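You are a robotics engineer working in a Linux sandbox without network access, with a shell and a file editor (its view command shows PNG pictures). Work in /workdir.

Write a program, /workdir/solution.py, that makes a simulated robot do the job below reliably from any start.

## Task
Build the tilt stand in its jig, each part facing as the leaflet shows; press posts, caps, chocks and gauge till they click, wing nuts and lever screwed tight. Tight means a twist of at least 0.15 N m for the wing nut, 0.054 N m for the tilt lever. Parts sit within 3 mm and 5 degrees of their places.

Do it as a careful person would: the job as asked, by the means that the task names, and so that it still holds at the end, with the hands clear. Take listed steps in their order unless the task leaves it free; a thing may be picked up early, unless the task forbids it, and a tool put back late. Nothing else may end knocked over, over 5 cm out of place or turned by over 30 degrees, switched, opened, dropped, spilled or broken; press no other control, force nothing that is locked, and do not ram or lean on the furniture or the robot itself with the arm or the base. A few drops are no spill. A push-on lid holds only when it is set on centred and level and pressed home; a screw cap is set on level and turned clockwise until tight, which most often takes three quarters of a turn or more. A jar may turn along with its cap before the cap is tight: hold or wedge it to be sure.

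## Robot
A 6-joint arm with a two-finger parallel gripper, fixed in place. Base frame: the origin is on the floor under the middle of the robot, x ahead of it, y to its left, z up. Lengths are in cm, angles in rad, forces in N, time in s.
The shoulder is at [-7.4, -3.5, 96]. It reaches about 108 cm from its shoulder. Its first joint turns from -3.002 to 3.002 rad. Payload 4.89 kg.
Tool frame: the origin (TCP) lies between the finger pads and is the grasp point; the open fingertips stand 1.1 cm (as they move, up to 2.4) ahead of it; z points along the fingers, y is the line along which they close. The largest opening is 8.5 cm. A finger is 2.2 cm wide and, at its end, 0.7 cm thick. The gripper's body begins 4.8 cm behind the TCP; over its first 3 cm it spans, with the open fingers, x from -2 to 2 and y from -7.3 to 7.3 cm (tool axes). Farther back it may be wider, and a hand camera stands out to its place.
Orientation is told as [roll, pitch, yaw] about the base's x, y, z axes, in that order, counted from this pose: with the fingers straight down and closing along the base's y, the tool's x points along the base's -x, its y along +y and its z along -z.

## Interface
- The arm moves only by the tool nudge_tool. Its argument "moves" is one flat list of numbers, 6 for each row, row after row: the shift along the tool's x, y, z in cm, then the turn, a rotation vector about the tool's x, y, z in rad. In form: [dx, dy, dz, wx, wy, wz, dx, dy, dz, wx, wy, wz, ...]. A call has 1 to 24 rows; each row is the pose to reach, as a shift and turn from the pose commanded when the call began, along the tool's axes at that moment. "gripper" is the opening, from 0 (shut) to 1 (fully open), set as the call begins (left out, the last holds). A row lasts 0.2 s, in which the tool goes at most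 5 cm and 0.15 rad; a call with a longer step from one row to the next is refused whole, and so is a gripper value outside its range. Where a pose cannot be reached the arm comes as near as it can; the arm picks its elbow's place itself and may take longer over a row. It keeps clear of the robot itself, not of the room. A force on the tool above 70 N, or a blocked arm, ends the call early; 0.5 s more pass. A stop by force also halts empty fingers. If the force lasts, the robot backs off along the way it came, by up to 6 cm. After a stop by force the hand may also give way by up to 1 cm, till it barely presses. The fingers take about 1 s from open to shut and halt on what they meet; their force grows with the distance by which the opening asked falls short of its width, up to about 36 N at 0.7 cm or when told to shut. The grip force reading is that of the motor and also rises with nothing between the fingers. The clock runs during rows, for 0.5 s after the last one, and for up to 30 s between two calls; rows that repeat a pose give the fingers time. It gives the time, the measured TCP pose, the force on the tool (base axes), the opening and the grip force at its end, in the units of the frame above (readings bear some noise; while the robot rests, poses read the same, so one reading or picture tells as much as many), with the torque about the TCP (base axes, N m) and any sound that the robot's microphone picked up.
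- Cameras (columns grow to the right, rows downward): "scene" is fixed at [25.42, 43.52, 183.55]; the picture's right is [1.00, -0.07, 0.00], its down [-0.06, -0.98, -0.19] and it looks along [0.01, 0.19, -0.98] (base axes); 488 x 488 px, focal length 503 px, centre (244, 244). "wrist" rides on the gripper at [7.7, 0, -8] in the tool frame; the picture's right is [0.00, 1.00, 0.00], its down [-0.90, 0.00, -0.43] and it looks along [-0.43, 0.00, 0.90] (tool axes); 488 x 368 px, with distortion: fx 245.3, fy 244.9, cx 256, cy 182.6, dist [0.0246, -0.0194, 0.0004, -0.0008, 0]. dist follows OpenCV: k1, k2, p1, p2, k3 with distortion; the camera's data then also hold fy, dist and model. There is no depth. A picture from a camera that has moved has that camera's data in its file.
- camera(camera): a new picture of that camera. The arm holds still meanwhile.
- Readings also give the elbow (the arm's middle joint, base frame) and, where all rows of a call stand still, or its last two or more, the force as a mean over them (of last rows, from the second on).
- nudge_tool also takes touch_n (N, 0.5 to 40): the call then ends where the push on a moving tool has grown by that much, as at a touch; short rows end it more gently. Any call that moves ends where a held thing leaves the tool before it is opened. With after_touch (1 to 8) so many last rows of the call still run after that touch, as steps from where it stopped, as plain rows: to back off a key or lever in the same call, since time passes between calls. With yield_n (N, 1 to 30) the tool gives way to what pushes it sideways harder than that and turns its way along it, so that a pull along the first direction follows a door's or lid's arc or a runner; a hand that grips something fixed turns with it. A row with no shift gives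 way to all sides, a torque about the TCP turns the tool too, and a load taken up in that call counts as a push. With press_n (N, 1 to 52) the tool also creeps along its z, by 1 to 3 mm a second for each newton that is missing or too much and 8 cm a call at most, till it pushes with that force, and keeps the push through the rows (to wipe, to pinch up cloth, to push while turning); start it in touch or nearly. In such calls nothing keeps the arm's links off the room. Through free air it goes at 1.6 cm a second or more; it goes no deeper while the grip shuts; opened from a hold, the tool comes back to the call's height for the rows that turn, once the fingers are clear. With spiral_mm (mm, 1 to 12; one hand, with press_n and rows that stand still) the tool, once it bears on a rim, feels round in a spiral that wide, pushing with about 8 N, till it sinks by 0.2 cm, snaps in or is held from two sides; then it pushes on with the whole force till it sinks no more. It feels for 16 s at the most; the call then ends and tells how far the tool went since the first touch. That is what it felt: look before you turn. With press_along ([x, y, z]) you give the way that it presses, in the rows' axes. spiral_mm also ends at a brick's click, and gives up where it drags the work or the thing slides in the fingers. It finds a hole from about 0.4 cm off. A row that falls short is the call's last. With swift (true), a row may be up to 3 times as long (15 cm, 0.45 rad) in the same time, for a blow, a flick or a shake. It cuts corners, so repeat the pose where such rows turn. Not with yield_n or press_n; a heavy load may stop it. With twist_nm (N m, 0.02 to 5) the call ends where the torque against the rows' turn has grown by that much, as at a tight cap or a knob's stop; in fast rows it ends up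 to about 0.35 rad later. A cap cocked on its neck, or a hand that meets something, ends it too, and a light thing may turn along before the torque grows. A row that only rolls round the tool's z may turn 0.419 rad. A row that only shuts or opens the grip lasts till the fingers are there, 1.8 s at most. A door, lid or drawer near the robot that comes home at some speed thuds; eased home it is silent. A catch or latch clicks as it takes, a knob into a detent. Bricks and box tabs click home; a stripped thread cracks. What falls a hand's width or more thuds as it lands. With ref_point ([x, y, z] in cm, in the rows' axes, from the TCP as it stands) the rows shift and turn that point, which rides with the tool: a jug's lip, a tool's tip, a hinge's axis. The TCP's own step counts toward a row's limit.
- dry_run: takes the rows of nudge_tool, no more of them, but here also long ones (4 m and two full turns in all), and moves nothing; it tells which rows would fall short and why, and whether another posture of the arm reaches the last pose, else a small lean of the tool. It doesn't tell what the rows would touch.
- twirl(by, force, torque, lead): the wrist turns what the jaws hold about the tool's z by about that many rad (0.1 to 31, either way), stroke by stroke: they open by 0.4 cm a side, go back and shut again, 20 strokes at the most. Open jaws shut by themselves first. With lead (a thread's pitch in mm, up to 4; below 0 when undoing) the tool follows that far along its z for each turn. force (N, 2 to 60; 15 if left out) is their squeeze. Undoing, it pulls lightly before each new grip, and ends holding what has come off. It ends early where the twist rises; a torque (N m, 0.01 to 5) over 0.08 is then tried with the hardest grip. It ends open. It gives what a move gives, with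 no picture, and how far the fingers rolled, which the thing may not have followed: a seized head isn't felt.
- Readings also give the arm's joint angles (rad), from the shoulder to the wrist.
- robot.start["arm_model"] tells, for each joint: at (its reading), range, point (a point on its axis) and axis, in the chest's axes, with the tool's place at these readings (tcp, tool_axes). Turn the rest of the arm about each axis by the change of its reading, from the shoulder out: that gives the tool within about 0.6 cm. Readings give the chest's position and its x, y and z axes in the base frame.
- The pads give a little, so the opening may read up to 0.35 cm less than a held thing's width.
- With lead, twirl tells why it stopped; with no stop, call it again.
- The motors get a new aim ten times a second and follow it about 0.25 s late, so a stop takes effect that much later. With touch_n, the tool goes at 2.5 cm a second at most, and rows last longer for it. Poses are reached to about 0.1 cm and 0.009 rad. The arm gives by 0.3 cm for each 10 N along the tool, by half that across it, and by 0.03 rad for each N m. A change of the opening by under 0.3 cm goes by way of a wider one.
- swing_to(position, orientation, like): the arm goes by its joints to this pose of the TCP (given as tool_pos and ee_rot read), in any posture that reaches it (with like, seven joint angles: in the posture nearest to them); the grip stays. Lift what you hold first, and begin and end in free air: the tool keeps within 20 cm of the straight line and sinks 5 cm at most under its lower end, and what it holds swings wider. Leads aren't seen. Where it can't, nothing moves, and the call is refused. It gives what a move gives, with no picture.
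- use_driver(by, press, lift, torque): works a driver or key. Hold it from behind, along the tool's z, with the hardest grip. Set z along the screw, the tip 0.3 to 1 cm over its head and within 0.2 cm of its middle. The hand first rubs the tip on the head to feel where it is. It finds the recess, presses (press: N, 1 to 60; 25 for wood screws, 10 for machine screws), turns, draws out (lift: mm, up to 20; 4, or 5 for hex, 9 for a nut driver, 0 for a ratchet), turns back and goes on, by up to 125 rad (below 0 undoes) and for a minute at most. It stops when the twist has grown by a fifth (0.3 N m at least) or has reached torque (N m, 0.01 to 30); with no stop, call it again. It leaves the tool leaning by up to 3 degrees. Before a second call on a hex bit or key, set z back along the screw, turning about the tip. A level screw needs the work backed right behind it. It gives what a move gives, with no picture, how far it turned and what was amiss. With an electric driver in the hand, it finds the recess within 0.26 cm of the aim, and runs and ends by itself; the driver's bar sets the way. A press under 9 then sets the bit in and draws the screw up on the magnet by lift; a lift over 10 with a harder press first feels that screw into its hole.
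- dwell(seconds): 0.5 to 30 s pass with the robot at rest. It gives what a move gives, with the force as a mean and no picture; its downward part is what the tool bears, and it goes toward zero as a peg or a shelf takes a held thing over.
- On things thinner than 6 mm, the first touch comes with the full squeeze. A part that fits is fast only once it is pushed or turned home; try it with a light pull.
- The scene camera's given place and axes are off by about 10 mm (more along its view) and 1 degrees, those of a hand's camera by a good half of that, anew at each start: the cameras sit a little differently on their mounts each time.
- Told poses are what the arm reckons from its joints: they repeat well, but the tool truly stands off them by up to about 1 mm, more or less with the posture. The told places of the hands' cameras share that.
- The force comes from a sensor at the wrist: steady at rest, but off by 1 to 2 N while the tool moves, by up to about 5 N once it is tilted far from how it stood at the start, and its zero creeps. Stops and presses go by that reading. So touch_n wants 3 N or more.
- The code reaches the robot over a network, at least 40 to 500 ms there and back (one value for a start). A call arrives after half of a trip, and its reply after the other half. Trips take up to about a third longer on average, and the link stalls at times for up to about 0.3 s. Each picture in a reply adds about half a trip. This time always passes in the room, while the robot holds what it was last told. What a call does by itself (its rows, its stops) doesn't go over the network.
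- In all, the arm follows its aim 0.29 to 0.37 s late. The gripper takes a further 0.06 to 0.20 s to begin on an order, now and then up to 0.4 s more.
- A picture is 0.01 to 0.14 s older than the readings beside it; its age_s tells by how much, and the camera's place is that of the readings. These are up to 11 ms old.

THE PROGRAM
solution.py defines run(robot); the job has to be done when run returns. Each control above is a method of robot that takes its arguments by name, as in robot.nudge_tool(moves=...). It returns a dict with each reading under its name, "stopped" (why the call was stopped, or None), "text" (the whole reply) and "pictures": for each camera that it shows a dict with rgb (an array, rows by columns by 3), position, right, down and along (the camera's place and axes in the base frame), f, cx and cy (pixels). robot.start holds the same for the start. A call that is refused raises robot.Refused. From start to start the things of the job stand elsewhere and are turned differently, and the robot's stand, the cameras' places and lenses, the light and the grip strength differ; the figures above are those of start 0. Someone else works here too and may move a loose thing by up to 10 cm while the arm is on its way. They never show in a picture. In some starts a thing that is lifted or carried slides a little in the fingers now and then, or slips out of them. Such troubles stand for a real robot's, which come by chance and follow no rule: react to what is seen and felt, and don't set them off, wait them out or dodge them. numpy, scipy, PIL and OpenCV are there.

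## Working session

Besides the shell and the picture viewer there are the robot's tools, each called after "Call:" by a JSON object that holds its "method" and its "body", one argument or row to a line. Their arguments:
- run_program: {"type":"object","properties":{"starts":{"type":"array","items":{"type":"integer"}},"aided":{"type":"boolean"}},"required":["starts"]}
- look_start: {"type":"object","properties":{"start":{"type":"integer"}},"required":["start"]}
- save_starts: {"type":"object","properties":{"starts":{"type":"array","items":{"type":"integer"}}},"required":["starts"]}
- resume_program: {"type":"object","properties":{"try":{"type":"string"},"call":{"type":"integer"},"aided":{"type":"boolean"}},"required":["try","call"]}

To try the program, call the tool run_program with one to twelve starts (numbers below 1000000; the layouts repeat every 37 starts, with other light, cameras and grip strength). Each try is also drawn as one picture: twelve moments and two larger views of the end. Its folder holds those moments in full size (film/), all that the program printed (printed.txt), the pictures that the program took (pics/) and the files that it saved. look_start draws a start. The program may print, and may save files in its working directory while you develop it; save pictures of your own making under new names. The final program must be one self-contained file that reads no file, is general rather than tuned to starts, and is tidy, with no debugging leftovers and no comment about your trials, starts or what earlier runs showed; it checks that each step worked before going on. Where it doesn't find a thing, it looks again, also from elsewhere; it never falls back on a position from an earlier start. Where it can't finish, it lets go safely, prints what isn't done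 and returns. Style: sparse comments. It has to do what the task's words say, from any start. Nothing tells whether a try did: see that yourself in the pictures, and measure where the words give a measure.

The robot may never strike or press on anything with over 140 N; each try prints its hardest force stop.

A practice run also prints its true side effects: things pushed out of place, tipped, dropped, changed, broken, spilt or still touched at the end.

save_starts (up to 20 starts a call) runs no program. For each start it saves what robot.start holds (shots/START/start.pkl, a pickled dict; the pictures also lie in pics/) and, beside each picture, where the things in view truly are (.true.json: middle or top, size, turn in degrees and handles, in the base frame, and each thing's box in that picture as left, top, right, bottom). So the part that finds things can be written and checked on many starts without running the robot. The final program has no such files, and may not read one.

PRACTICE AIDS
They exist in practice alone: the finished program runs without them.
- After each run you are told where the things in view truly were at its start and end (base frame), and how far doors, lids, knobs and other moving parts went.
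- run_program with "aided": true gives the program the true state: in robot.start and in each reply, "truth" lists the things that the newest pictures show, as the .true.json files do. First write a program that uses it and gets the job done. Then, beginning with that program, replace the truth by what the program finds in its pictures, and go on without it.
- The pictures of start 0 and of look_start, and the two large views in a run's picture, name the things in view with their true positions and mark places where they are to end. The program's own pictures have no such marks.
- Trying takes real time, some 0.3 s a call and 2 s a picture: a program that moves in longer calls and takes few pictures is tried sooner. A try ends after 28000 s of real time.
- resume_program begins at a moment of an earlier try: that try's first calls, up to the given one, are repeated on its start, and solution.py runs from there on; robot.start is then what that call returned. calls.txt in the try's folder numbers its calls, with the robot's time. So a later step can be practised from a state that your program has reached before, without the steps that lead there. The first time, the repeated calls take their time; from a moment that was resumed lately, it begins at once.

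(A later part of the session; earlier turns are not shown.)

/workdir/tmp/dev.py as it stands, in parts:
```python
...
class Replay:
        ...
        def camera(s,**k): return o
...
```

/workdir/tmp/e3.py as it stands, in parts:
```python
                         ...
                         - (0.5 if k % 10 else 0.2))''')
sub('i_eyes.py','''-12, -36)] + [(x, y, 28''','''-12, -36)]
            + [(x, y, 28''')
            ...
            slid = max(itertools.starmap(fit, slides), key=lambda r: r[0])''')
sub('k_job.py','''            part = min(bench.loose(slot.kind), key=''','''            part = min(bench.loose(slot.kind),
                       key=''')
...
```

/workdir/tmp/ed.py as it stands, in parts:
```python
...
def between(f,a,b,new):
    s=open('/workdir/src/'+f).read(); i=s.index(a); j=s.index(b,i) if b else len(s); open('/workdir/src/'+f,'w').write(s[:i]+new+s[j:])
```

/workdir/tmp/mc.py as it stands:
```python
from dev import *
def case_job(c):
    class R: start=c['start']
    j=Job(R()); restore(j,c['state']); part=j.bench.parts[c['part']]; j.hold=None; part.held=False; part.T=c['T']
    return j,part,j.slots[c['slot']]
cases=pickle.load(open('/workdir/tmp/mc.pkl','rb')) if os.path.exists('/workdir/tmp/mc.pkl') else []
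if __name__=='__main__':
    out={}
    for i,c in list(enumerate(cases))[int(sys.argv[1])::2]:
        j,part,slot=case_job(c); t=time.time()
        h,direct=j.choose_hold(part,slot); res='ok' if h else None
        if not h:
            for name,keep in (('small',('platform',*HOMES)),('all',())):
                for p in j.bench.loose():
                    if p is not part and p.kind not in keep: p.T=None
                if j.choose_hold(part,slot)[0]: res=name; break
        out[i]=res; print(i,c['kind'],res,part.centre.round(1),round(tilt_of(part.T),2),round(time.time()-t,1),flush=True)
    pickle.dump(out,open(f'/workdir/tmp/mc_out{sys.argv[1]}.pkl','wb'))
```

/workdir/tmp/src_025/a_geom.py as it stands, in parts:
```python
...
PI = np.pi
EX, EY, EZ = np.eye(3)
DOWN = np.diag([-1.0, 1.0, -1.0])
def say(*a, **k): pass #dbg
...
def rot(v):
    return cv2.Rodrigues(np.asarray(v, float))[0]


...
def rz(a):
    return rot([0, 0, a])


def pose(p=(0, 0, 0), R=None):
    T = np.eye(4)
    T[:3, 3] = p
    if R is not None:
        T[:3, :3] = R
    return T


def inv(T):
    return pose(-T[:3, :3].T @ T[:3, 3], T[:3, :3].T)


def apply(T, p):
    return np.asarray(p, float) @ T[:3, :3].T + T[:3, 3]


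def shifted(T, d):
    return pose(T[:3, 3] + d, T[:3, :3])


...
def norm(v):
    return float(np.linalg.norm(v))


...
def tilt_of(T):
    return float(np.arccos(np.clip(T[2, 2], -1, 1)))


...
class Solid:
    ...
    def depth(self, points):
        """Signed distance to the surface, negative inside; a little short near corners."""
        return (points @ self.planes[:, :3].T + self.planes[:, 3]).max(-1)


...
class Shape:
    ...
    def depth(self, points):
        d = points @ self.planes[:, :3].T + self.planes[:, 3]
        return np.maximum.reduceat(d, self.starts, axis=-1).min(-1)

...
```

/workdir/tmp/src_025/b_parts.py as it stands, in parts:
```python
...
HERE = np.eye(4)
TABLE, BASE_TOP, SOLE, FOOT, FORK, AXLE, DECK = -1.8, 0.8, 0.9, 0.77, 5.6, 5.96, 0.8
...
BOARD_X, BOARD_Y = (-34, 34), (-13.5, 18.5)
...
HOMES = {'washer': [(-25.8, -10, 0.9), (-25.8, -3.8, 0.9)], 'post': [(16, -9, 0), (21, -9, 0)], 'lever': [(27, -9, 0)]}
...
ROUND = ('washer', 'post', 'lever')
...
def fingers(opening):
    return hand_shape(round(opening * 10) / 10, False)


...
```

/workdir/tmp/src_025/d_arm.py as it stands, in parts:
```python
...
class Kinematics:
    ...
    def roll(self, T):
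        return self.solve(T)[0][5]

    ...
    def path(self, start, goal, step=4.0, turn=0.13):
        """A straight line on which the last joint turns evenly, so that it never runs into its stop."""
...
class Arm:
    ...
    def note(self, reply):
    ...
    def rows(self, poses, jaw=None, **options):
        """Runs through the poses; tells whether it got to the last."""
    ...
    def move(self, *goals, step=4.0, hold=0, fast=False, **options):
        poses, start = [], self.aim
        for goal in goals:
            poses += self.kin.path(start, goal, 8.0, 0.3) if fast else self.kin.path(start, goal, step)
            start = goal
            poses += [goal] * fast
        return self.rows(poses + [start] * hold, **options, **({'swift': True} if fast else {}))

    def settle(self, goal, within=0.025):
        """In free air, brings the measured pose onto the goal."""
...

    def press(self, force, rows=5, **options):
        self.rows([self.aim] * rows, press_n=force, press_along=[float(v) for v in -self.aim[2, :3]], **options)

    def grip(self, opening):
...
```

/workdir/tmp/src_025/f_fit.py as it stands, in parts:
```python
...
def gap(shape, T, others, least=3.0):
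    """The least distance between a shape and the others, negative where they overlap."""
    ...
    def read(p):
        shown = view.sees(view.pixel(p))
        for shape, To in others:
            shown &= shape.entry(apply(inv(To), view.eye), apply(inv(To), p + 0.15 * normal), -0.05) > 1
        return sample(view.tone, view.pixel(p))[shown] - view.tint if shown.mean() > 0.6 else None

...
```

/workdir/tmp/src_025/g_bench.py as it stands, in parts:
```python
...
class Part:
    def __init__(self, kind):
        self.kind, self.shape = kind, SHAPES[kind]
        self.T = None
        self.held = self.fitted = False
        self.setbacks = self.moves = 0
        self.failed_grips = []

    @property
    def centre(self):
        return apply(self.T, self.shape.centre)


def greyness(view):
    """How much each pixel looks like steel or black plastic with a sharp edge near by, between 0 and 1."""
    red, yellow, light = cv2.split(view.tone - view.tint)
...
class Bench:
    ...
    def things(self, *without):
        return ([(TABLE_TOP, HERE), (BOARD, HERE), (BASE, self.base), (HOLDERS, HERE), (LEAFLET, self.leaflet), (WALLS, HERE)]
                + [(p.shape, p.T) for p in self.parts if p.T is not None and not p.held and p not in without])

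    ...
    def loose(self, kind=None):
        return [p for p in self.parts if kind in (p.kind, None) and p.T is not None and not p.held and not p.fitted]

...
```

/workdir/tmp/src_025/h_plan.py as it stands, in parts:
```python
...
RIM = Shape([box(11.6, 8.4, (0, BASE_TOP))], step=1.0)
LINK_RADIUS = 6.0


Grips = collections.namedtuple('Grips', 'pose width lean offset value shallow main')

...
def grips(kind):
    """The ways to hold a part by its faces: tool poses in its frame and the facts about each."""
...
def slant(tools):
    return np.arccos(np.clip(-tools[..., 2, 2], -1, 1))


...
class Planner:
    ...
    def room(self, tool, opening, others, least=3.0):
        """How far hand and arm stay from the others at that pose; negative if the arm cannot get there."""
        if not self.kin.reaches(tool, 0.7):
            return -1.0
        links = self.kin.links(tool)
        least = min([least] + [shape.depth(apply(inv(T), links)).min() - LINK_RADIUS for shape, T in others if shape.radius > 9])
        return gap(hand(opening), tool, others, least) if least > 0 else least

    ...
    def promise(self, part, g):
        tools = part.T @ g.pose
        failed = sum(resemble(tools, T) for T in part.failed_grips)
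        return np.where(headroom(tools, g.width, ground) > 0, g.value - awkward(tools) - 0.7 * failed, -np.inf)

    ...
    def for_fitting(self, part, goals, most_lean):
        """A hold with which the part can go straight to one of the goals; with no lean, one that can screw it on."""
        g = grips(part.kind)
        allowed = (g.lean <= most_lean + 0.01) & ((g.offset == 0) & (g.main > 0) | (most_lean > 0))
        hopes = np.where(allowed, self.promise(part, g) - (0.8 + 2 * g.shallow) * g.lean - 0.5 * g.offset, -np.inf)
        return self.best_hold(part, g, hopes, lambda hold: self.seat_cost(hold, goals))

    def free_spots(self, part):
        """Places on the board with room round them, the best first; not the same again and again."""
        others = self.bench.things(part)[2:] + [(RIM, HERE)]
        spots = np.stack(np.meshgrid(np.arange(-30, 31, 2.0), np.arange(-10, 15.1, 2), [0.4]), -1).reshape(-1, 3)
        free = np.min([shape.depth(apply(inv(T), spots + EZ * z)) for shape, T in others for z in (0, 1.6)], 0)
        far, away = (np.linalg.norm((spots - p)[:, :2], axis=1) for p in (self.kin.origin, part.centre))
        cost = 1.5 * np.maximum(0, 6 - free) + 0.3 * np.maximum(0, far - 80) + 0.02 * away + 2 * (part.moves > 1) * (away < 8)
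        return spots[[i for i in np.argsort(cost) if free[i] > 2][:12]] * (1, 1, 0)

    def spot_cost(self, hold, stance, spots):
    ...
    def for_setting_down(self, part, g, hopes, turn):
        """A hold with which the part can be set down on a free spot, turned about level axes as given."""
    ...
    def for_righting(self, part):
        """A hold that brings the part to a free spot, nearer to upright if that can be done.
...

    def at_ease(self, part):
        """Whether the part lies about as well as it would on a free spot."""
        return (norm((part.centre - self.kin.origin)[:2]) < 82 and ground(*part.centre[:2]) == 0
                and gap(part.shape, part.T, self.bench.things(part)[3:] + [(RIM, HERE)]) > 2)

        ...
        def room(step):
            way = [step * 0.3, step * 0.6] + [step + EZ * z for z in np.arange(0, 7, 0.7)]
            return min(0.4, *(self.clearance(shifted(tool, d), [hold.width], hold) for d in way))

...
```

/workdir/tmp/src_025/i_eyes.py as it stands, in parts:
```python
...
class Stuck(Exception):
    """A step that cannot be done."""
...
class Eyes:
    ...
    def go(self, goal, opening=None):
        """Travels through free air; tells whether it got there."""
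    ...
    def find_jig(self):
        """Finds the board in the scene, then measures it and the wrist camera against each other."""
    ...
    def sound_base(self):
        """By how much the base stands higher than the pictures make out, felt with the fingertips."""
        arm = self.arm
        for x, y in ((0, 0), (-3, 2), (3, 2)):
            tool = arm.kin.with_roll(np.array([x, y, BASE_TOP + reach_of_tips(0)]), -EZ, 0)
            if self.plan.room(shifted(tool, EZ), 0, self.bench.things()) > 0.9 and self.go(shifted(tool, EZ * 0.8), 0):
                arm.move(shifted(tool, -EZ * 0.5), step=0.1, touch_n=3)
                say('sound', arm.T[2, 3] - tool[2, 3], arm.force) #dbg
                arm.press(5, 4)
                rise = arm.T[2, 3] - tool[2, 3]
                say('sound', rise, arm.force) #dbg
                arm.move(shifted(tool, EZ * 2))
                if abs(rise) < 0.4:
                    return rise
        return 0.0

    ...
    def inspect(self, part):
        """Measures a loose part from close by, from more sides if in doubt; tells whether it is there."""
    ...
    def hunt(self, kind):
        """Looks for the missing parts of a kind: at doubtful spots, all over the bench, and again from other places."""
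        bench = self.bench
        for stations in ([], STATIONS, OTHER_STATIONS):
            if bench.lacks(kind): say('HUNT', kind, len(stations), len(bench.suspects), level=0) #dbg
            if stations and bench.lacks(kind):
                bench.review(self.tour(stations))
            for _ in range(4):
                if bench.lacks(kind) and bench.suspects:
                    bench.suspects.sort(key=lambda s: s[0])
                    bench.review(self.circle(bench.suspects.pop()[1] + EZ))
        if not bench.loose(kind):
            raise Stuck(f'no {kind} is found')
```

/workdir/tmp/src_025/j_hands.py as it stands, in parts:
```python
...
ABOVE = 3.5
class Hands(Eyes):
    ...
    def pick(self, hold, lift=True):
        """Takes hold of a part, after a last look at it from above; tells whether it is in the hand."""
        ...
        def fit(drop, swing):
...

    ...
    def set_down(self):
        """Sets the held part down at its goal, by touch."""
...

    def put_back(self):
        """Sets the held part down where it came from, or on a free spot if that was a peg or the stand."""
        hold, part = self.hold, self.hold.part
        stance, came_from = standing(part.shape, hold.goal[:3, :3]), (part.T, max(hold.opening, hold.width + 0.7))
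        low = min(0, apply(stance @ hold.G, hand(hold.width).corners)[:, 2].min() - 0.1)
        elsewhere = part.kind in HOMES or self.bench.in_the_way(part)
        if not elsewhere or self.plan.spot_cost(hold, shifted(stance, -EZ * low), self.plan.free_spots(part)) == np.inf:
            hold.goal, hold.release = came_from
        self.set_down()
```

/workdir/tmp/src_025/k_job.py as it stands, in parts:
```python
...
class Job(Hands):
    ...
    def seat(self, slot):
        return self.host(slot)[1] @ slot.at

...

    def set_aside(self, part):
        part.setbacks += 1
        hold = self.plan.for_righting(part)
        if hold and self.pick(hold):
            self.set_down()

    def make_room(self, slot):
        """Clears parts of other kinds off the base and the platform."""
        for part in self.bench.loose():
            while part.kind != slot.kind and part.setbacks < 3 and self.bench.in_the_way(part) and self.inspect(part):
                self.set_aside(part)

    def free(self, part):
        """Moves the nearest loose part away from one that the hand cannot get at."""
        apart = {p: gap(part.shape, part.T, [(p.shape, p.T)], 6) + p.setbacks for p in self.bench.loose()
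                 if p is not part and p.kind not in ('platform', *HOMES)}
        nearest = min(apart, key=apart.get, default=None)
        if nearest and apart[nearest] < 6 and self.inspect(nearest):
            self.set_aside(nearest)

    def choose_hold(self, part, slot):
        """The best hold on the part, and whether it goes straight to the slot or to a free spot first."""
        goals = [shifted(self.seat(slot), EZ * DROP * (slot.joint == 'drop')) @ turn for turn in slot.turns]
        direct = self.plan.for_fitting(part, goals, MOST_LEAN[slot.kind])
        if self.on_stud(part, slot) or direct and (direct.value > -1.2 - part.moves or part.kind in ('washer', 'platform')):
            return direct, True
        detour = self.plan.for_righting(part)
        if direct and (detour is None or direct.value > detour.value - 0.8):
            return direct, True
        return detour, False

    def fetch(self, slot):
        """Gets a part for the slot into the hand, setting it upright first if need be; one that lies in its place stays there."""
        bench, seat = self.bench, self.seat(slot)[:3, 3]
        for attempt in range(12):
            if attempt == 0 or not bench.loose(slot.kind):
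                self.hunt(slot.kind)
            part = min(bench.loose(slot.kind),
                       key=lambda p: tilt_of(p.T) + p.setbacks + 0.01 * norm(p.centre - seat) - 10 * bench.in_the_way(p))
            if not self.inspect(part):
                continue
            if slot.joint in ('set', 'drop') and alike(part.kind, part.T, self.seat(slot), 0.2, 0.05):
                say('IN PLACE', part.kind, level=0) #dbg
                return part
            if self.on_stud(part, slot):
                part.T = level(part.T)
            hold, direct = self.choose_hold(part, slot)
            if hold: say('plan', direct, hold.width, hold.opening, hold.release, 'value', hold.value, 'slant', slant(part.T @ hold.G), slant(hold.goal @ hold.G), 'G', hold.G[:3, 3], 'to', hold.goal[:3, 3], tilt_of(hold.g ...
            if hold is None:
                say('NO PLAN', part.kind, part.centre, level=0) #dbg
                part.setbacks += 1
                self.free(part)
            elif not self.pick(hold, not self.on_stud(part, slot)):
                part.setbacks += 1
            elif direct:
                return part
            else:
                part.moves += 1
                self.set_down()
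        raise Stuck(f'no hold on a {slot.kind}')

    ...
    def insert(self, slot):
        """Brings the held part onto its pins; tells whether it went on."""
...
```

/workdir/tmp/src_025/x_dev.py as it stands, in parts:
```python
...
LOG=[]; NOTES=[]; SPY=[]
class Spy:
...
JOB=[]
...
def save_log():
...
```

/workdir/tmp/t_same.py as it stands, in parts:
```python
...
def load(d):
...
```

```bash
cd /workdir; cat tmp/ed.py; cat build.sh; python3 - <<'E'
import sys; sys.path.insert(0,'tmp')
def sub(f,a,b):
    s=open(f).read(); assert s.count(a)==1,(f,a,s.count(a)); open(f,'w').write(s.replace(a,b))
H='src/h_plan.py'
sub(H,'''        """Places on the board with room round them, the best first; not the same again and again."""
        others = self.bench.things(part)[2:] + [(RIM, HERE)]
        spots = np.stack(np.meshgrid(np.arange(-30, 31, 2.0), np.arange(-10, 15.1, 2), [0.4]), -1).reshape(-1, 3)
        free = np.min([shape.depth(apply(inv(T), spots + EZ * z)) for shape, T in others for z in (0, 1.6)], 0)
        far, away = (np.linalg.norm((spots - p)[:, :2], axis=1) for p in (self.kin.origin, part.centre))
        cost = 1.5 * np.maximum(0, 6 - free) + 0.3 * np.maximum(0, far - 80) + 0.02 * away + 2 * (part.moves > 1) * (away < 8)
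        return spots[[i for i in np.argsort(cost) if free[i] > 2][:12]] * (1, 1, 0)
''','''        """Places with room round them, the best first; not the same again and again."""
        others = self.bench.things(part)[2:] + [(RIM, HERE)]
        grid, ample = (BESIDE_BOARD, 13) if part.kind == 'platform' else (ON_BOARD, 6)
        spots = np.stack(np.meshgrid(*grid), -1).reshape(-1, 3)
        free = np.min([shape.depth(apply(inv(T), spots + EZ * z)) for shape, T in others for z in (0.4, 2.0)], 0)
        far, away = (np.linalg.norm((spots - p)[:, :2], axis=1) for p in (self.kin.origin, part.centre))
        cost = 1.5 * np.maximum(0, ample - free) + 0.3 * np.maximum(0, far - 80) + 0.02 * away + 2 * (part.moves > 1) * (away < 8)
        return spots[[i for i in np.argsort(cost) if free[i] > 2][:12]]
''')
sub(H,'''LINK_RADIUS = 6.0
''','''LINK_RADIUS = 6.0
# where parts may be set down: their x, y and z
ON_BOARD, BESIDE_BOARD = (np.arange(-30, 31, 2), np.arange(-10, 15, 2), 0.0), ((-50, -47, 47), np.arange(-4, 18, 3), TABLE)
''')
sub(H,'''    def at_ease(self, part):
''','''    def for_dragging(self, part):
        """A pose with the shut fingertips on top of the part, and the level step that takes it to most room."""
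        others, ways = self.bench.things(part), [rz(k * PI / 6)[:, 0] for k in range(12)]

        def blocked(step):
            return gap(part.shape, shifted(part.T, step + EZ * 0.2), others, 0) < -0.1

        def tight(step):
            x, y, _ = part.centre + 2 * step
            return sum(blocked(step + way * d) for way in ways[::2] for d in (1, 2, 3)) + 20 * (y < BOARD_Y[0] and step[1] < 0)

        points = apply(part.T, part.shape.hull)
        top = points[points[:, 2] > points[:, 2].max() - 0.05]
        spots = [top.mean(0)] + [(top.mean(0) + top[(top @ way).argmax()]) / 2 for way in ways[::3]]
        steps = [way * 2.5 for way in ways if not any(blocked(way * d) for d in (0.6, 1.2, 1.8, 2.5))]
        for step in np.roll(sorted(steps, key=tight), -part.drags, 0):
            for lean, spot, k in itertools.product((0 * EX, EY * 0.3, EX * 0.3, EX * 0.55), spots, range(12)):
                R = rz(k * PI / 6) @ rot(lean) @ DOWN
                tips = fingers(0).corners @ R.T
                tool = pose(spot - tips[tips[:, 2] < tips[:, 2].min() + 0.01].mean(0), R)
                if all(self.room(shifted(tool, d), 0, others, 0.2) > 0.1 for d in (0 * EZ, step, step / 2, EZ * 2, EZ * 4)):
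                    return tool, step
        return None

    def at_ease(self, part):
''')
sub('src/g_bench.py','self.setbacks = self.moves = 0','self.setbacks = self.moves = self.drags = 0')
sub('src/j_hands.py','''    def put_back(self):
''','''    def drag(self, part):
        """Draws a part that cannot be gripped a little way along, with the shut fingertips on top of it."""
        arm, way = self.arm, self.plan.for_dragging(part)
        part.drags += 1
        if way is None or not self.go(shifted(way[0], EZ * ABOVE), 0):
            return False
        tool, step = way
        arm.settle(shifted(tool, EZ * 0.6), 0.08)
        arm.move(shifted(tool, -EZ), step=0.15, touch_n=3)
        say('DRAG', part.kind, step, slant(tool), (arm.T - tool)[:3, 3], arm.force, level=0) #dbg
        arm.move(shifted(arm.aim, step), step=0.2, hold=1, press_n=4, press_along=arm.down, yield_n=10)
        say('dragged', (arm.T - tool)[:3, 3], arm.force, arm.stopped) #dbg
        arm.move(shifted(arm.T, EZ * 4), step=1.0, hold=1)
        part.T = shifted(part.T, step)
        return True

    def put_back(self):
''')
sub('src/d_arm.py','''    def press(self, force, rows=5, **options):
        self.rows([self.aim] * rows, press_n=force, press_along=[float(v) for v in -self.aim[2, :3]], **options)
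''','''    @property
    def down(self):
        return [float(v) for v in -self.aim[2, :3]]

    def press(self, force, rows=5, **options):
        self.rows([self.aim] * rows, press_n=force, press_along=self.down, **options)
''')
E
cat > src/y_drag.py <<'E'
def run(robot):
    robot=Spy(robot); job=Job(robot); JOB.append(job); arm=job.arm
    def true_at(part):
        o=robot.camera(camera='scene'); T=[t for t in o['truth'] if t['name'].endswith(part.kind)]
        c=[(apply(inv(arm.frame),t['centre']),t.get('tilt',0)) for t in T]
        return min(c,key=lambda p:norm(p[0]-part.centre)) if c else ()
    try:
        job.find_jig()
        for kind in ('cap','chock','gauge','nut','washer','post'):
            part=job.bench.loose(kind)[0]; job.inspect(part)
            if kind=='washer':
                h=job.plan.for_fitting(part,[job.seat(job.slots[2])@pose(EZ*0.55)],0.14); job.pick(h); job.put_back(); job.inspect(part)
            if kind=='post':
                g=grips('post'); h=job.plan.for_setting_down(part,g,job.plan.promise(part,g),rot(EY*PI/2)) or job.plan.for_setting_down(part,g,job.plan.promise(part,g),rot(EX*PI/2))
                job.pick(h); job.set_down(); job.inspect(part)
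            for _ in range(2):
                a=part.centre; t=tilt_of(part.T); job.drag(part); ok=job.inspect(part)
                if part.T is None: job.hunt(kind)
                say('MOVED',kind,ok,a,part.centre-a,t,tilt_of(part.T),level=0)
        p=job.bench.parts[0]; job.inspect(p); job.set_aside(p); say('PLATFORM',p.centre,job.inspect(p),p.centre,tilt_of(p.T),level=0)
        h,d=job.choose_hold(p,job.slots[8]); say('replan',h and h.value,level=0)
    except Exception: NOTES.append(traceback.format_exc()); print(NOTES[-1][-600:])
    finally: print('cpu',round(time.process_time()),'real',round(time.time()-robot.t0)); save_log()
E
./build.sh src/y_drag.py; cd tmp; cat > mc_drag.py <<'E'
from mc import *
for i in (72,118,264,434,480,151,247,259,347,409):
    j,part,slot=case_job(cases[i]); t=time.time(); w=j.plan.for_dragging(part); t=time.time()-t
    if not w: print(i,part.kind,None,round(t,1)); continue
    part.T=shifted(part.T,w[1]); h,d=j.choose_hold(part,slot)
    print(i,part.kind,(part.centre-w[1]).round(1),w[1].round(1),'slant',round(float(slant(w[0])),2),'t',round(t,1),'plan after',h and round(h.value,2),flush=True)
E
OMP_NUM_THREADS=1 python3 mc_drag.py
```

```text
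def sub(f,a,b):
    s=open('/workdir/src/'+f).read(); assert a in s,(f,a); open('/workdir/src/'+f,'w').write(s.replace(a,b))
def between(f,a,b,new):
    s=open('/workdir/src/'+f).read(); i=s.index(a); j=s.index(b,i) if b else len(s); open('/workdir/src/'+f,'w').write(s[:i]+new+s[j:])
#!/bin/bash
cd /workdir
if [ "$1" = final ]; then cat src/[a-w]_*.py | grep -v '#dbg$' > solution.py; else cat src/[a-w]_*.py src/x_dev.py ${1:-src/y_dev.py} > solution.py; fi
python3 -m py_compile solution.py; date
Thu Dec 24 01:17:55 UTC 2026
72 chock [-7.3 -4.5  1.6] [-0.  -2.5  0. ] slant 0.55 t 0.6 plan after -4.01
118 chock None 2.3
264 nut [-11.6  -1.    1.4] [-1.3 -2.2  0. ] slant 0.0 t 0.1 plan after -3.78
434 nut None 2.2
480 post [ 7.5 -9.4  0.6] [-2.2 -1.2  0. ] slant 0.0 t 0.1 plan after -2.53
151 cap None 3.6
247 gauge None 5.5
259 washer [-12.5   6.9   0.2] [-2.2 -1.2  0. ] slant 0.0 t 0.1 plan after -3.62
347 washer None 1.8
409 chock None 2.9
```

```bash
cd /workdir/tmp; python3 - <<'E'
from ed import *
sub('h_plan.py','''            for lean, spot, k in itertools.product((0 * EX, EY * 0.3, EX * 0.3, EX * 0.55), spots, range(12)):
''','''            for lean, spot, k in itertools.product(leans, spots, range(12)):
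''')
sub('h_plan.py','''        steps = [way * 2.5 for way''','''        leans = [0 * EX] + [axis * lean for lean in (0.3, 0.6, 0.9) for axis in (EX, EY, -EY)]
        steps = [way * 2.5 for way''')
E
OMP_NUM_THREADS=1 python3 mc_drag.py
```

```text
72 chock [-7.3 -4.5  1.6] [-0.  -2.5  0. ] slant 0.6 t 0.7 plan after -4.01
118 chock [ 6.9 -4.5  1.7] [ 1.3 -2.2  0. ] slant 0.9 t 1.1 plan after -3.22
264 nut [-11.6  -1.    1.4] [-1.3 -2.2  0. ] slant 0.0 t 0.1 plan after -3.78
434 nut None 5.1
480 post [ 7.5 -9.4  0.6] [-2.2 -1.2  0. ] slant 0.0 t 0.1 plan after -2.53
151 cap None 8.5
247 gauge None 12.5
259 washer [-12.5   6.9   0.2] [-2.2 -1.2  0. ] slant 0.0 t 0.1 plan after -3.62
347 washer None 4.2
409 chock None 7.1
```

Call:
{"method": "run_program", "body": {
  "starts": [13],
  "aided": true
}}

```text
start 13: the program ran to its end; ended at 522 s after 284 calls; force stops 0; side effects: none; picture: runs/030_start13/film.png
truly, at the start (base frame, cm): bearing upright middle [14.5, 54.2, 78.9], turned 20.0 degrees; thick washer middle [8.2, 51.5, 76.8], turned 0.0 degrees; bearing upright middle [-6.0, 49.7, 77.1], turned 119.0 degrees; thick washer middle [8.2, 57.7, 76.8], turned 0.0 degrees; tilt platform middle [55.3, 70.4, 78.0], turned 0.0 degrees; wing nut middle [13.6, 45.8, 74.9], turned -66.0 degrees; rest post middle [50.0, 52.5, 78.5], turned 0.0 degrees; wing nut middle [2.3, 61.9, 76.7], turned 44.0 degrees; rest post middle [55.0, 52.5, 78.5], turned 0.0 degrees; bearing cap middle [22.0, 75.2, 76.5], turned -23.0 degrees; wheel chock middle [-3.6, 65.9, 74.8], turned 176.0 degrees; bearing cap middle [14.2, 62.8, 76.5], turned 164.0 degrees; wheel chock middle [38.7, 74.3, 76.6], turned 82.0 degrees; angle gauge middle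 [10.7, 73.5, 77.3], turned -149.0 degrees; tilt lever middle [48.9, 60.8, 79.2], turned 75.0 degrees; stand base middle [34.0, 61.5, 77.3], turned 0.0 degrees
truly, at the end (base frame, cm): bearing upright middle [14.5, 54.2, 78.9], turned 20.0 degrees; thick washer middle [5.7, 71.7, 75.9], turned -38.0 degrees; bearing upright middle [-6.0, 49.7, 77.1], turned 119.0 degrees; thick washer middle [8.2, 57.7, 76.8], turned 0.0 degrees; tilt platform middle [-16.1, 75.5, 75.3], turned -90.0 degrees; wing nut middle [13.6, 45.8, 74.9], turned -66.0 degrees; rest post middle [63.9, 58.9, 76.4], turned 45.0 degrees; wing nut middle [5.9, 64.1, 76.7], turned 44.0 degrees; rest post middle [55.0, 52.5, 78.5], turned 0.0 degrees; bearing cap middle [29.9, 76.2, 76.5], turned -24.0 degrees; wheel chock middle [-3.6, 65.9, 74.8], turned 176.0 degrees; bearing cap middle [14.2, 62.8, 76.5], turned 164.0 degrees; wheel chock middle [41.1, 76.8, 76.6], turned 82.0 degrees; angle gauge middle [15.4, 74.7, 77.3], turned -149.0 degrees; tilt lever middle [48.9, 60.8, 79.2], turned 75.0 degrees
42 t78 DRAG cap [2.5 0 0] 0 [0.002 0.05 -0.987] [-0 0.2 0.4]
50 t91 MOVED cap False [-11.988 13.69 0.679] [5.782 -0.187 -0.004] 0 0
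53 t99 DRAG cap [2.165 1.25 0] 0 [-0 0.028 -0.052] [0.3 0 0.5]
61 t112 MOVED cap True [-6.206 13.503 0.674] [2.104 1.218 0.004] 0 0
70 t129 DRAG chock [2.5 0 0] 0 [0.052 0.034 -0.361] [-0 0.2 0.6]
78 t143 MOVED chock True [4.706 12.789 0.876] [2.447 0.037 0.001] 0 0
81 t152 DRAG chock [0 2.5 0] 0 [0.025 0.068 -0.381] [-0.3 0.2 0.3]
89 t166 MOVED chock True [7.153 12.826 0.876] [-0.064 2.458 -0.001] 0 0
98 t181 DRAG gauge [2.5 0 0] 0 [-0.009 0.038 -0.042] [0.3 0.2 0.7]
106 t195 MOVED gauge True [-23.315 12.005 1.472] [2.52 -0.015 -0.002] 0 0
112 t206 DRAG gauge [2.165 1.25 0] 0 [0.031 0.033 -0.03] [0.4 0.2 0.7]
120 t220 MOVED gauge True [-20.795 11.99 1.47] [2.119 1.236 -0] 0 0
129 t236 DRAG nut [2.5 0 0] 0 [-0.025 -0.003 -0.11] [-0.3 0.5 0.7]
137 t250 MOVED nut True [-31.691 0.408 0.95] [2.397 0.035 0] 0 0
140 t259 DRAG nut [1.25 2.165 0] 0 [-0.011 -0.038 -0.13] [-0.3 -0 0.4]
148 t273 MOVED nut True [-29.294 0.443 0.95] [1.208 2.152 -0] 0 0
182 t331 DRAG washer [2.5 0 0] 0 [0.015 0.011 -0.08] [0.1 -0.3 0.3]
190 t344 MOVED washer True [-29.962 10.04 0.15] [1.698 0.138 -0.047] 0 0.558
196 t353 MOVED washer True [-28.264 10.178 0.103] [-0.07 0.033 0.048] 0.558 0
235 t423 DRAG post [2.5 0 0] 0 [0.047 0.035 -0.09] [-0.3 -0 0.8]
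243 t437 MOVED post True [28.321 -3.693 0.646] [1.017 -0.054 0.006] 1.568 1.568
246 t444 DRAG post [2.165 1.25 0] 0 [0.02 -0.026 -0.086] [-0.4 0.1 0.3]
254 t458 MOVED post True [29.338 -3.747 0.652] [0.542 1.216 0.003] 1.568 1.575
284 t521 PLATFORM [-49.965 13.992 -0.367] True [-50.077 14.019 -0.491] 0.128
284 t521 replan 0.372
cpu 35 real 706
```

```bash
cd /workdir; diff -r tmp/src_025 src | grep -v "^Only"; grep -n "DRAG\|dragged\|LOST\|set down\|inspect platform\|feel" runs/030_start13/notes.txt | cut -c1-170
```

```text
diff -r tmp/src_025/d_arm.py src/d_arm.py
136a137,140
>     @property
>     def down(self):
>         return [float(v) for v in -self.aim[2, :3]]
> 
138c142
<         self.rows([self.aim] * rows, press_n=force, press_along=[float(v) for v in -self.aim[2, :3]], **options)
---
>         self.rows([self.aim] * rows, press_n=force, press_along=self.down, **options)
diff -r tmp/src_025/g_bench.py src/g_bench.py
10c10
<         self.setbacks = self.moves = 0
---
>         self.setbacks = self.moves = self.drags = 0
diff -r tmp/src_025/h_plan.py src/h_plan.py
20a21,22
> # where parts may be set down: their x, y and z
> ON_BOARD, BESIDE_BOARD = (np.arange(-30, 31, 2), np.arange(-10, 15, 2), 0.0), ((-50, -47, 47), np.arange(-4, 18, 3), TABLE)
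212c214
<         """Places on the board with room round them, the best first; not the same again and again."""
---
>         """Places with room round them, the best first; not the same again and again."""
214,215c216,218
<         spots = np.stack(np.meshgrid(np.arange(-30, 31, 2.0), np.arange(-10, 15.1, 2), [0.4]), -1).reshape(-1, 3)
<         free = np.min([shape.depth(apply(inv(T), spots + EZ * z)) for shape, T in others for z in (0, 1.6)], 0)
---
>         grid, ample = (BESIDE_BOARD, 13) if part.kind == 'platform' else (ON_BOARD, 6)
>         spots = np.stack(np.meshgrid(*grid), -1).reshape(-1, 3)
>         free = np.min([shape.depth(apply(inv(T), spots + EZ * z)) for shape, T in others for z in (0.4, 2.0)], 0)
217,218c220,221
<         cost = 1.5 * np.maximum(0, 6 - free) + 0.3 * np.maximum(0, far - 80) + 0.02 * away + 2 * (part.moves > 1) * (away < 8)
<         return spots[[i for i in np.argsort(cost) if free[i] > 2][:12]] * (1, 1, 0)
---
>         cost = 1.5 * np.maximum(0, ample - free) + 0.3 * np.maximum(0, far - 80) + 0.02 * away + 2 * (part.moves > 1) * (away < 8)
>         return spots[[i for i in np.argsort(cost) if free[i] > 2][:12]]
272a276,300
> 
>     def for_dragging(self, part):
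>         """A pose with the shut fingertips on top of the part, and the level step that takes it to most room."""
>         others, ways = self.bench.things(part), [rz(k * PI / 6)[:, 0] for k in range(12)]
> 
>         def blocked(step):
>             return gap(part.shape, shifted(part.T, step + EZ * 0.2), others, 0) < -0.1
> 
>         def tight(step):
>             x, y, _ = part.centre + 2 * step
>             return sum(blocked(step + way * d) for way in ways[::2] for d in (1, 2, 3)) + 20 * (y < BOARD_Y[0] and step[1] < 0)
> 
>         points = apply(part.T, part.shape.hull)
>         top = points[points[:, 2] > points[:, 2].max() - 0.05]
>         spots = [top.mean(0)] + [(top.mean(0) + top[(top @ way).argmax()]) / 2 for way in ways[::3]]
>         leans = [0 * EX] + [axis * lean for lean in (0.3, 0.6, 0.9) for axis in (EX, EY, -EY)]
>         steps = [way * 2.5 for way in ways if not any(blocked(way * d) for d in (0.6, 1.2, 1.8, 2.5))]
>         for step in np.roll(sorted(steps, key=tight), -part.drags, 0):
>             for lean, spot, k in itertools.product(leans, spots, range(12)):
>                 R = rz(k * PI / 6) @ rot(lean) @ DOWN
>                 tips = fingers(0).corners @ R.T
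>                 tool = pose(spot - tips[tips[:, 2] < tips[:, 2].min() + 0.01].mean(0), R)
>                 if all(self.room(shifted(tool, d), 0, others, 0.2) > 0.1 for d in (0 * EZ, step, step / 2, EZ * 2, EZ * 4)):
>                     return tool, step
>         return None
diff -r tmp/src_025/j_hands.py src/j_hands.py
152a153,168
>     def drag(self, part):
>         """Draws a part that cannot be gripped a little way along, with the shut fingertips on top of it."""
>         arm, way = self.arm, self.plan.for_dragging(part)
>         part.drags += 1
>         if way is None or not self.go(shifted(way[0], EZ * ABOVE), 0):
>             return False
>         tool, step = way
>         arm.settle(shifted(tool, EZ * 0.6), 0.08)
>         arm.move(shifted(tool, -EZ), step=0.15, touch_n=3)
>         say('DRAG', part.kind, step, slant(tool), (arm.T - tool)[:3, 3], arm.force, level=0) #dbg
>         arm.move(shifted(arm.aim, step), step=0.2, hold=1, press_n=4, press_along=arm.down, yield_n=10)
>         say('dragged', (arm.T - tool)[:3, 3], arm.force, arm.stopped) #dbg
>         arm.move(shifted(arm.T, EZ * 4), step=1.0, hold=1)
>         part.T = shifted(part.T, step)
>         return True
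> 
13:42 t78 DRAG cap [2.5 0 0] 0 [0.002 0.05 -0.987] [-0 0.2 0.4]
14:43 t81 dragged [2.492 0.051 -1.447] [-2.1 -1 4.7] False
19:53 t99 DRAG cap [2.165 1.25 0] 0 [-0 0.028 -0.052] [0.3 0 0.5]
20:54 t103 dragged [2.09 1.248 -0.052] [-1.6 -0.2 4.1] False
25:70 t129 DRAG chock [2.5 0 0] 0 [0.052 0.034 -0.361] [-0 0.2 0.6]
26:71 t132 dragged [2.472 0.084 -0.381] [-1.3 -0.1 3.5] False
30:81 t152 DRAG chock [0 2.5 0] 0 [0.025 0.068 -0.381] [-0.3 0.2 0.3]
31:82 t155 dragged [0.025 2.508 -0.421] [0.7 -2 3.6] False
36:98 t181 DRAG gauge [2.5 0 0] 0 [-0.009 0.038 -0.042] [0.3 0.2 0.7]
37:99 t185 dragged [2.521 0.029 -0.042] [-0.4 -0.8 4.4] False
41:112 t206 DRAG gauge [2.165 1.25 0] 0 [0.031 0.033 -0.03] [0.4 0.2 0.7]
42:113 t210 dragged [2.131 1.314 -0.05] [-1.8 -0.7 4.3] False
47:129 t236 DRAG nut [2.5 0 0] 0 [-0.025 -0.003 -0.11] [-0.3 0.5 0.7]
48:130 t240 dragged [2.465 -0.003 -0.11] [-2.4 -0.8 4.6] False
52:140 t259 DRAG nut [1.25 2.165 0] 0 [-0.011 -0.038 -0.13] [-0.3 -0 0.4]
53:141 t262 dragged [1.168 2.112 -0.11] [-1.9 -1 4.8] False
59:169 t305 feel 31 0.86 [-0.02 -0.018 -0.014 0 -0 -0]
61:171 t310 set down -0.184 [-0.1 0.3 0.3]
64:182 t331 DRAG washer [2.5 0 0] 0 [0.015 0.011 -0.08] [0.1 -0.3 0.3]
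65:183 t334 dragged [2.475 0.021 -0.1] [-0.6 -0.6 3.2] False
73:216 t390 feel 34 0.76 [0.117 -0.039 -0.013 0 -0.003 -0.001]
75:218 t395 set down -0.022 [1.5 0.2 0.5]
79:235 t423 DRAG post [2.5 0 0] 0 [0.047 0.035 -0.09] [-0.3 -0 0.8]
80:236 t427 dragged [2.417 0.005 -0.09] [-3.2 2.1 5] False
84:246 t444 DRAG post [2.165 1.25 0] 0 [0.02 -0.026 -0.086] [-0.4 0.1 0.3]
85:247 t448 dragged [2.199 1.325 -0.136] [-1.5 2.4 3.8] False
88:260 t468 inspect platform 713 0.8 inf [21.3 8.882 2.267] 0.001
91:274 t501 feel 178 0.72 [0.006 -0.001 -0.586 0.015 0.009 0.004]
93:276 t506 set down -0.055 [-0.5 0.4 -1.9]
94:284 t521 inspect platform 593 0.79 inf [-50.077 14.019 -0.491] 0.128
```

View /workdir/runs/030_start13/film.png

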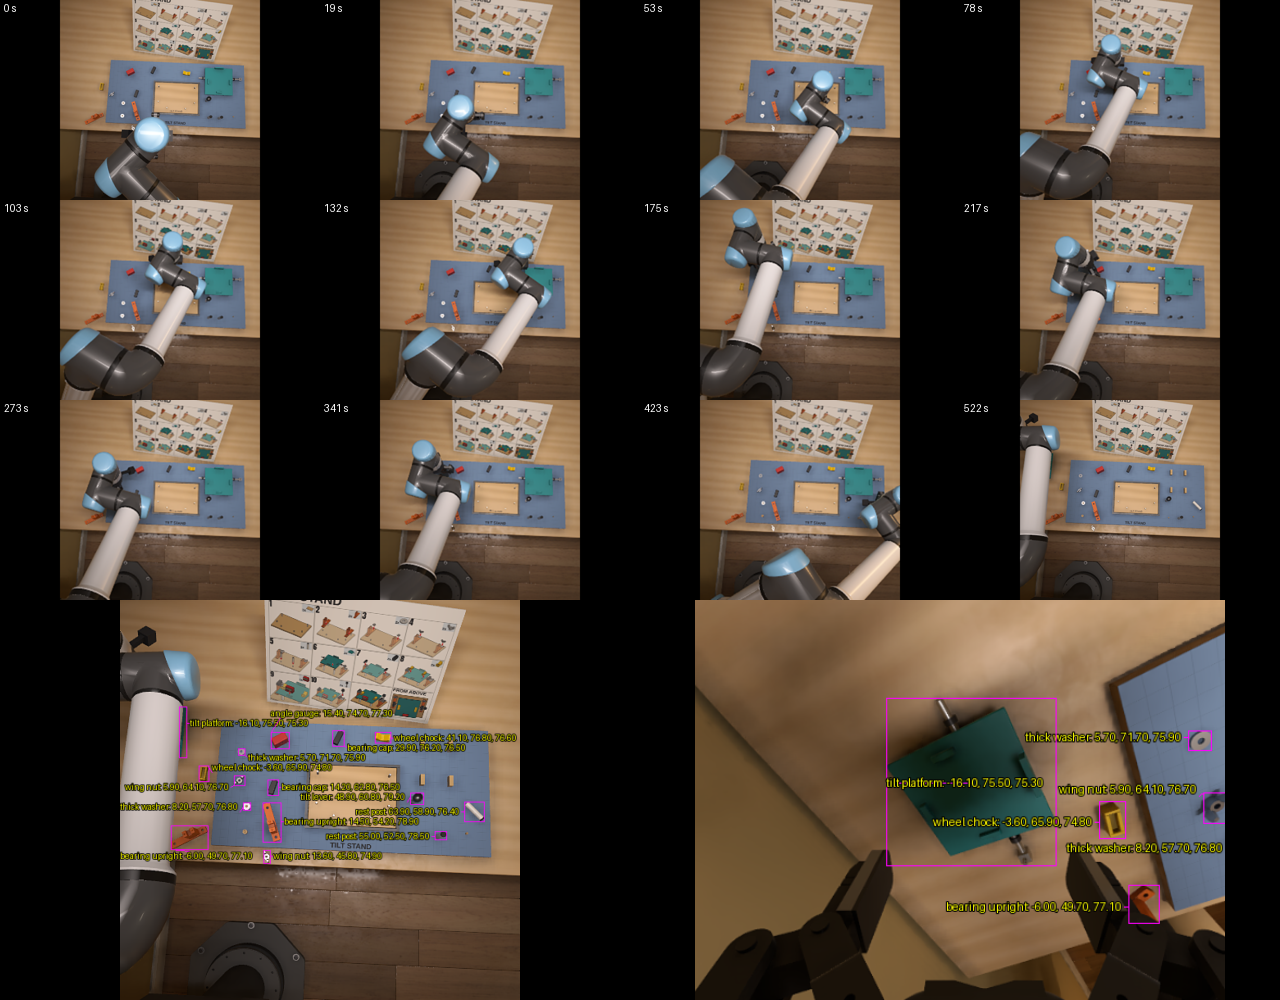

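```bash
cd /workdir/tmp; python3 - <<'E'
from ed import *
between('j_hands.py','    def drag(self, part):','    def put_back(self):','''    def drag(self, part):
        """Draws a part that cannot be gripped a little way along, with the shut fingertips on top of it; tells whether it could try."""
        arm, way = self.arm, self.plan.for_dragging(part)
        part.drags += 1
        if way is None or not self.go(shifted(way[0], EZ * ABOVE), 0):
            return False
        tool, step = way
        arm.settle(shifted(tool, EZ * 0.6), 0.08)
        if not arm.move(shifted(tool, -EZ), step=0.15, touch_n=3):
            say('DRAG', part.kind, step, slant(tool), (arm.T - tool)[:3, 3], arm.force, level=0) #dbg
            arm.move(shifted(arm.aim, step), step=0.2, hold=1, press_n=4, press_along=arm.down, yield_n=10)
            say('dragged', (arm.T - tool)[:3, 3], arm.force, arm.stopped) #dbg
            part.T = shifted(part.T, step * (0.5 if part.kind in ROUND else 1))
        arm.move(shifted(arm.T, EZ * 4), step=1.0, hold=1)
        return True

''')
sub('j_hands.py','''"""Draws a part that cannot be gripped a little way along, with the shut fingertips on top of it; tells whether it could try."""''',
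'''"""Draws a part a little way along under the shut fingertips; tells whether they could get to it."""''')
between('k_job.py','    def set_aside(self, part):','    def make_room','''    def set_aside(self, part):
        part.setbacks += 1
        hold = self.plan.for_righting(part)
        if hold is None:
            self.drag(part)
        elif self.pick(hold):
            self.set_down()

''')
between('k_job.py','    def free(self, part):','    def choose_hold','''    def free(self, part):
        """Makes room round a part that cannot be gripped, by dragging it out or moving a neighbour away."""
        apart = {p: gap(part.shape, part.T, [(p.shape, p.T)], 6) for p in self.bench.loose() if p is not part}
        cost = {p: d + p.setbacks + 2.5 * (p.kind in ('platform', *HOMES)) for p, d in apart.items() if d < 6}
        neighbour = min(cost, key=cost.get, default=None)
        dragged = cost.get(neighbour, np.inf) > 1 + part.drags and self.drag(part)
        if neighbour and not dragged and self.inspect(neighbour):
            say('NEIGHBOUR', neighbour.kind, level=0) #dbg
            self.set_aside(neighbour)

    def find(self, kind):
        """Looks for the parts of a kind, at last also where the platform lay."""
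        self.hunt(kind)
        for platform in self.bench.loose('platform'):
            if not self.bench.loose(kind) and self.inspect(platform):
                say('UNCOVER', level=0) #dbg
                self.set_aside(platform)
                self.hunt(kind)
        if not self.bench.loose(kind):
            raise Stuck(f'no {kind} is found')

''')
sub('k_job.py','''                self.hunt(slot.kind)
''','''                self.find(slot.kind)
''')
sub('i_eyes.py','''        if not bench.loose(kind):
            raise Stuck(f'no {kind} is found')
''','')
import pickle,base64,zlib
st=pickle.load(open('/workdir/shots/1015/start.pkl','rb')); st={a:b for a,b in st.items() if a not in('pictures','truth')}
blob=base64.b64encode(zlib.compress(pickle.dumps(st))).decode()
open('/workdir/src/y_1015.py','w').write(f'''
def run(robot):
    import base64,zlib
    st=pickle.loads(zlib.decompress(base64.b64decode("{blob}"))); last=robot.start
    robot=Spy(robot); robot.start=st; LOG[0]=('start',st); robot.last=last
    job=Job(robot); JOB.append(job); job.arm.note(last); job.arm.aim=job.arm.T
    for slot in job.slots[:7]:
        p=next(p for p in job.bench.parts if p.kind==slot.kind and not p.fitted); p.T=job.seat(slot); p.fitted=True; slot.part=p
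    try:
        job.find_jig()
        for slot in job.slots[7:9]: job.fit(slot); say('DONE',slot.name,level=0)
    except Exception: NOTES.append(traceback.format_exc()); print(NOTES[-1][-400:])
    finally: print('cpu',round(time.process_time()),'real',round(time.time()-robot.t0)); save_log()
''')
E
cd ..; ./build.sh src/y_1015.py; tail -22 src/i_eyes.py
```

```text
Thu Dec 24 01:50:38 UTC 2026
            part.T, lead = facing(kind, best[2], views, others) if there else (None, 0)
            say('inspect', kind, round(best[0]), round(best[1], 2), lead, *((part.centre, tilt_of(part.T)) if there else ())) #dbg
            if not there or lead > 2.5 and best[1] > 0.6:
                break
        if there:
            x, y, z = apply(part.T, shape.corners).T
            sunk = np.clip((np.minimum(ground(x, y), 0) - z).max(), 0, 0.1)
            part.T = shifted(laid_true(kind, part.T) if kind in ROUND else part.T, EZ * sunk)
        self.bench.review(views, part)
        return there

    def hunt(self, kind):
        """Looks for the missing parts of a kind: at doubtful spots, all over the bench, and again from other places."""
        bench = self.bench
        for stations in ([], STATIONS, OTHER_STATIONS):
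            if bench.lacks(kind): say('HUNT', kind, len(stations), len(bench.suspects), level=0) #dbg
            if stations and bench.lacks(kind):
                bench.review(self.tour(stations))
            for _ in range(4):
                if bench.lacks(kind) and bench.suspects:
                    bench.suspects.sort(key=lambda s: s[0])
                    bench.review(self.circle(bench.suspects.pop()[1] + EZ))
```

Call:
{"method": "resume_program", "body": {
  "try": "028_start1015",
  "call": 430
}}

```text
start 1015: the program ran to its end; ended at 948 s after 133 calls; force stops 0; side effects: none; picture: runs/031_start1015/film.png
truly, at the start (base frame, cm): bearing upright middle [36.4, 43.2, 78.0], turned 38.0 degrees; thick washer middle [45.7, 34.2, 76.8], turned -45.0 degrees; bearing upright middle [53.3, 45.5, 78.9], turned -139.0 degrees; thick washer middle [50.1, 38.5, 76.8], turned -45.0 degrees; tilt platform middle [92.5, 7.7, 77.8], turned 141.0 degrees; wing nut middle [74.0, 35.6, 76.7], turned 126.0 degrees; rest post middle [76.0, 5.3, 78.5], turned -45.0 degrees; wing nut middle [54.4, 57.1, 74.9], turned 86.0 degrees; rest post middle [79.5, 1.8, 78.5], turned -45.0 degrees; bearing cap middle [77.4, 38.4, 76.5], turned 72.0 degrees; wheel chock middle [62.9, 12.6, 76.6], turned -50.0 degrees; bearing cap middle [60.0, 39.2, 76.5], turned -121.0 degrees; wheel chock middle [58.8, 51.0, 76.6], turned -147.0 degrees; angle gauge middle [50.9, 24.7, 77.3], turned 177.0 degrees; tilt lever middle [85.1, 25.6, 79.2], turned -10.0 degrees
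truly, at the end (base frame, cm): bearing upright middle [78.5, 17.9, 79.8], turned -45.0 degrees; thick washer middle [81.0, 20.5, 77.6], turned 165.0 degrees; bearing upright middle [66.0, 30.4, 79.8], turned -45.0 degrees; thick washer middle [68.5, 32.9, 77.6], turned 23.0 degrees; tilt platform middle [70.5, 21.3, 82.5], turned -45.0 degrees; wing nut middle [68.6, 32.9, 78.7], turned 145.0 degrees; wing nut middle [81.0, 20.4, 78.7], turned -44.0 degrees; bearing cap middle [77.4, 38.4, 76.5], turned 72.0 degrees; wheel chock middle [62.9, 12.6, 76.6], turned -50.0 degrees; bearing cap middle [60.0, 39.2, 76.5], turned -121.0 degrees; wheel chock middle [58.8, 51.0, 76.6], turned -147.0 degrees; angle gauge middle [50.9, 24.7, 77.3], turned 177.0 degrees; tilt lever middle [85.1, 25.6, 79.2], turned -10.0 degrees; stand base middle [71.1, 23.0, 77.3], turned -45.0 degrees; blue project board middle [72.8, 24.7, 75.8], turned -45.0 degrees; tilt stand leaflet middle [89.0, 50.1, 87.3], turned -42.0 degrees
43 t794 NO PLAN post [18.654 -1.288 0.651]
46 t801 DRAG post [-1.25 -2.165 0] 0 [-0.013 -0.001 -0.109] [0.071 -0.354 1]
68 t839 SIDE STEP [-1.061 -1.061 0]
106 t903 DONE right post
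133 t948 DONE platform
cpu 23 real 316
```

Call:
{"method": "save_starts", "body": {
  "starts": [136,137,138,139,140,141,142,143,144,145,146,147]
}}

```text
shots/136: start.pkl, pics/000_scene.true.json, pics/000_wrist.true.json
shots/137: start.pkl, pics/000_scene.true.json, pics/000_wrist.true.json
shots/138: start.pkl, pics/000_scene.true.json, pics/000_wrist.true.json
shots/139: start.pkl, pics/000_scene.true.json, pics/000_wrist.true.json
shots/140: start.pkl, pics/000_scene.true.json, pics/000_wrist.true.json
shots/141: start.pkl, pics/000_scene.true.json, pics/000_wrist.true.json
shots/142: start.pkl, pics/000_scene.true.json, pics/000_wrist.true.json
shots/143: start.pkl, pics/000_scene.true.json, pics/000_wrist.true.json
shots/144: start.pkl, pics/000_scene.true.json, pics/000_wrist.true.json
shots/145: start.pkl, pics/000_scene.true.json, pics/000_wrist.true.json
shots/146: start.pkl, pics/000_scene.true.json, pics/000_wrist.true.json
shots/147: start.pkl, pics/000_scene.true.json, pics/000_wrist.true.json
```

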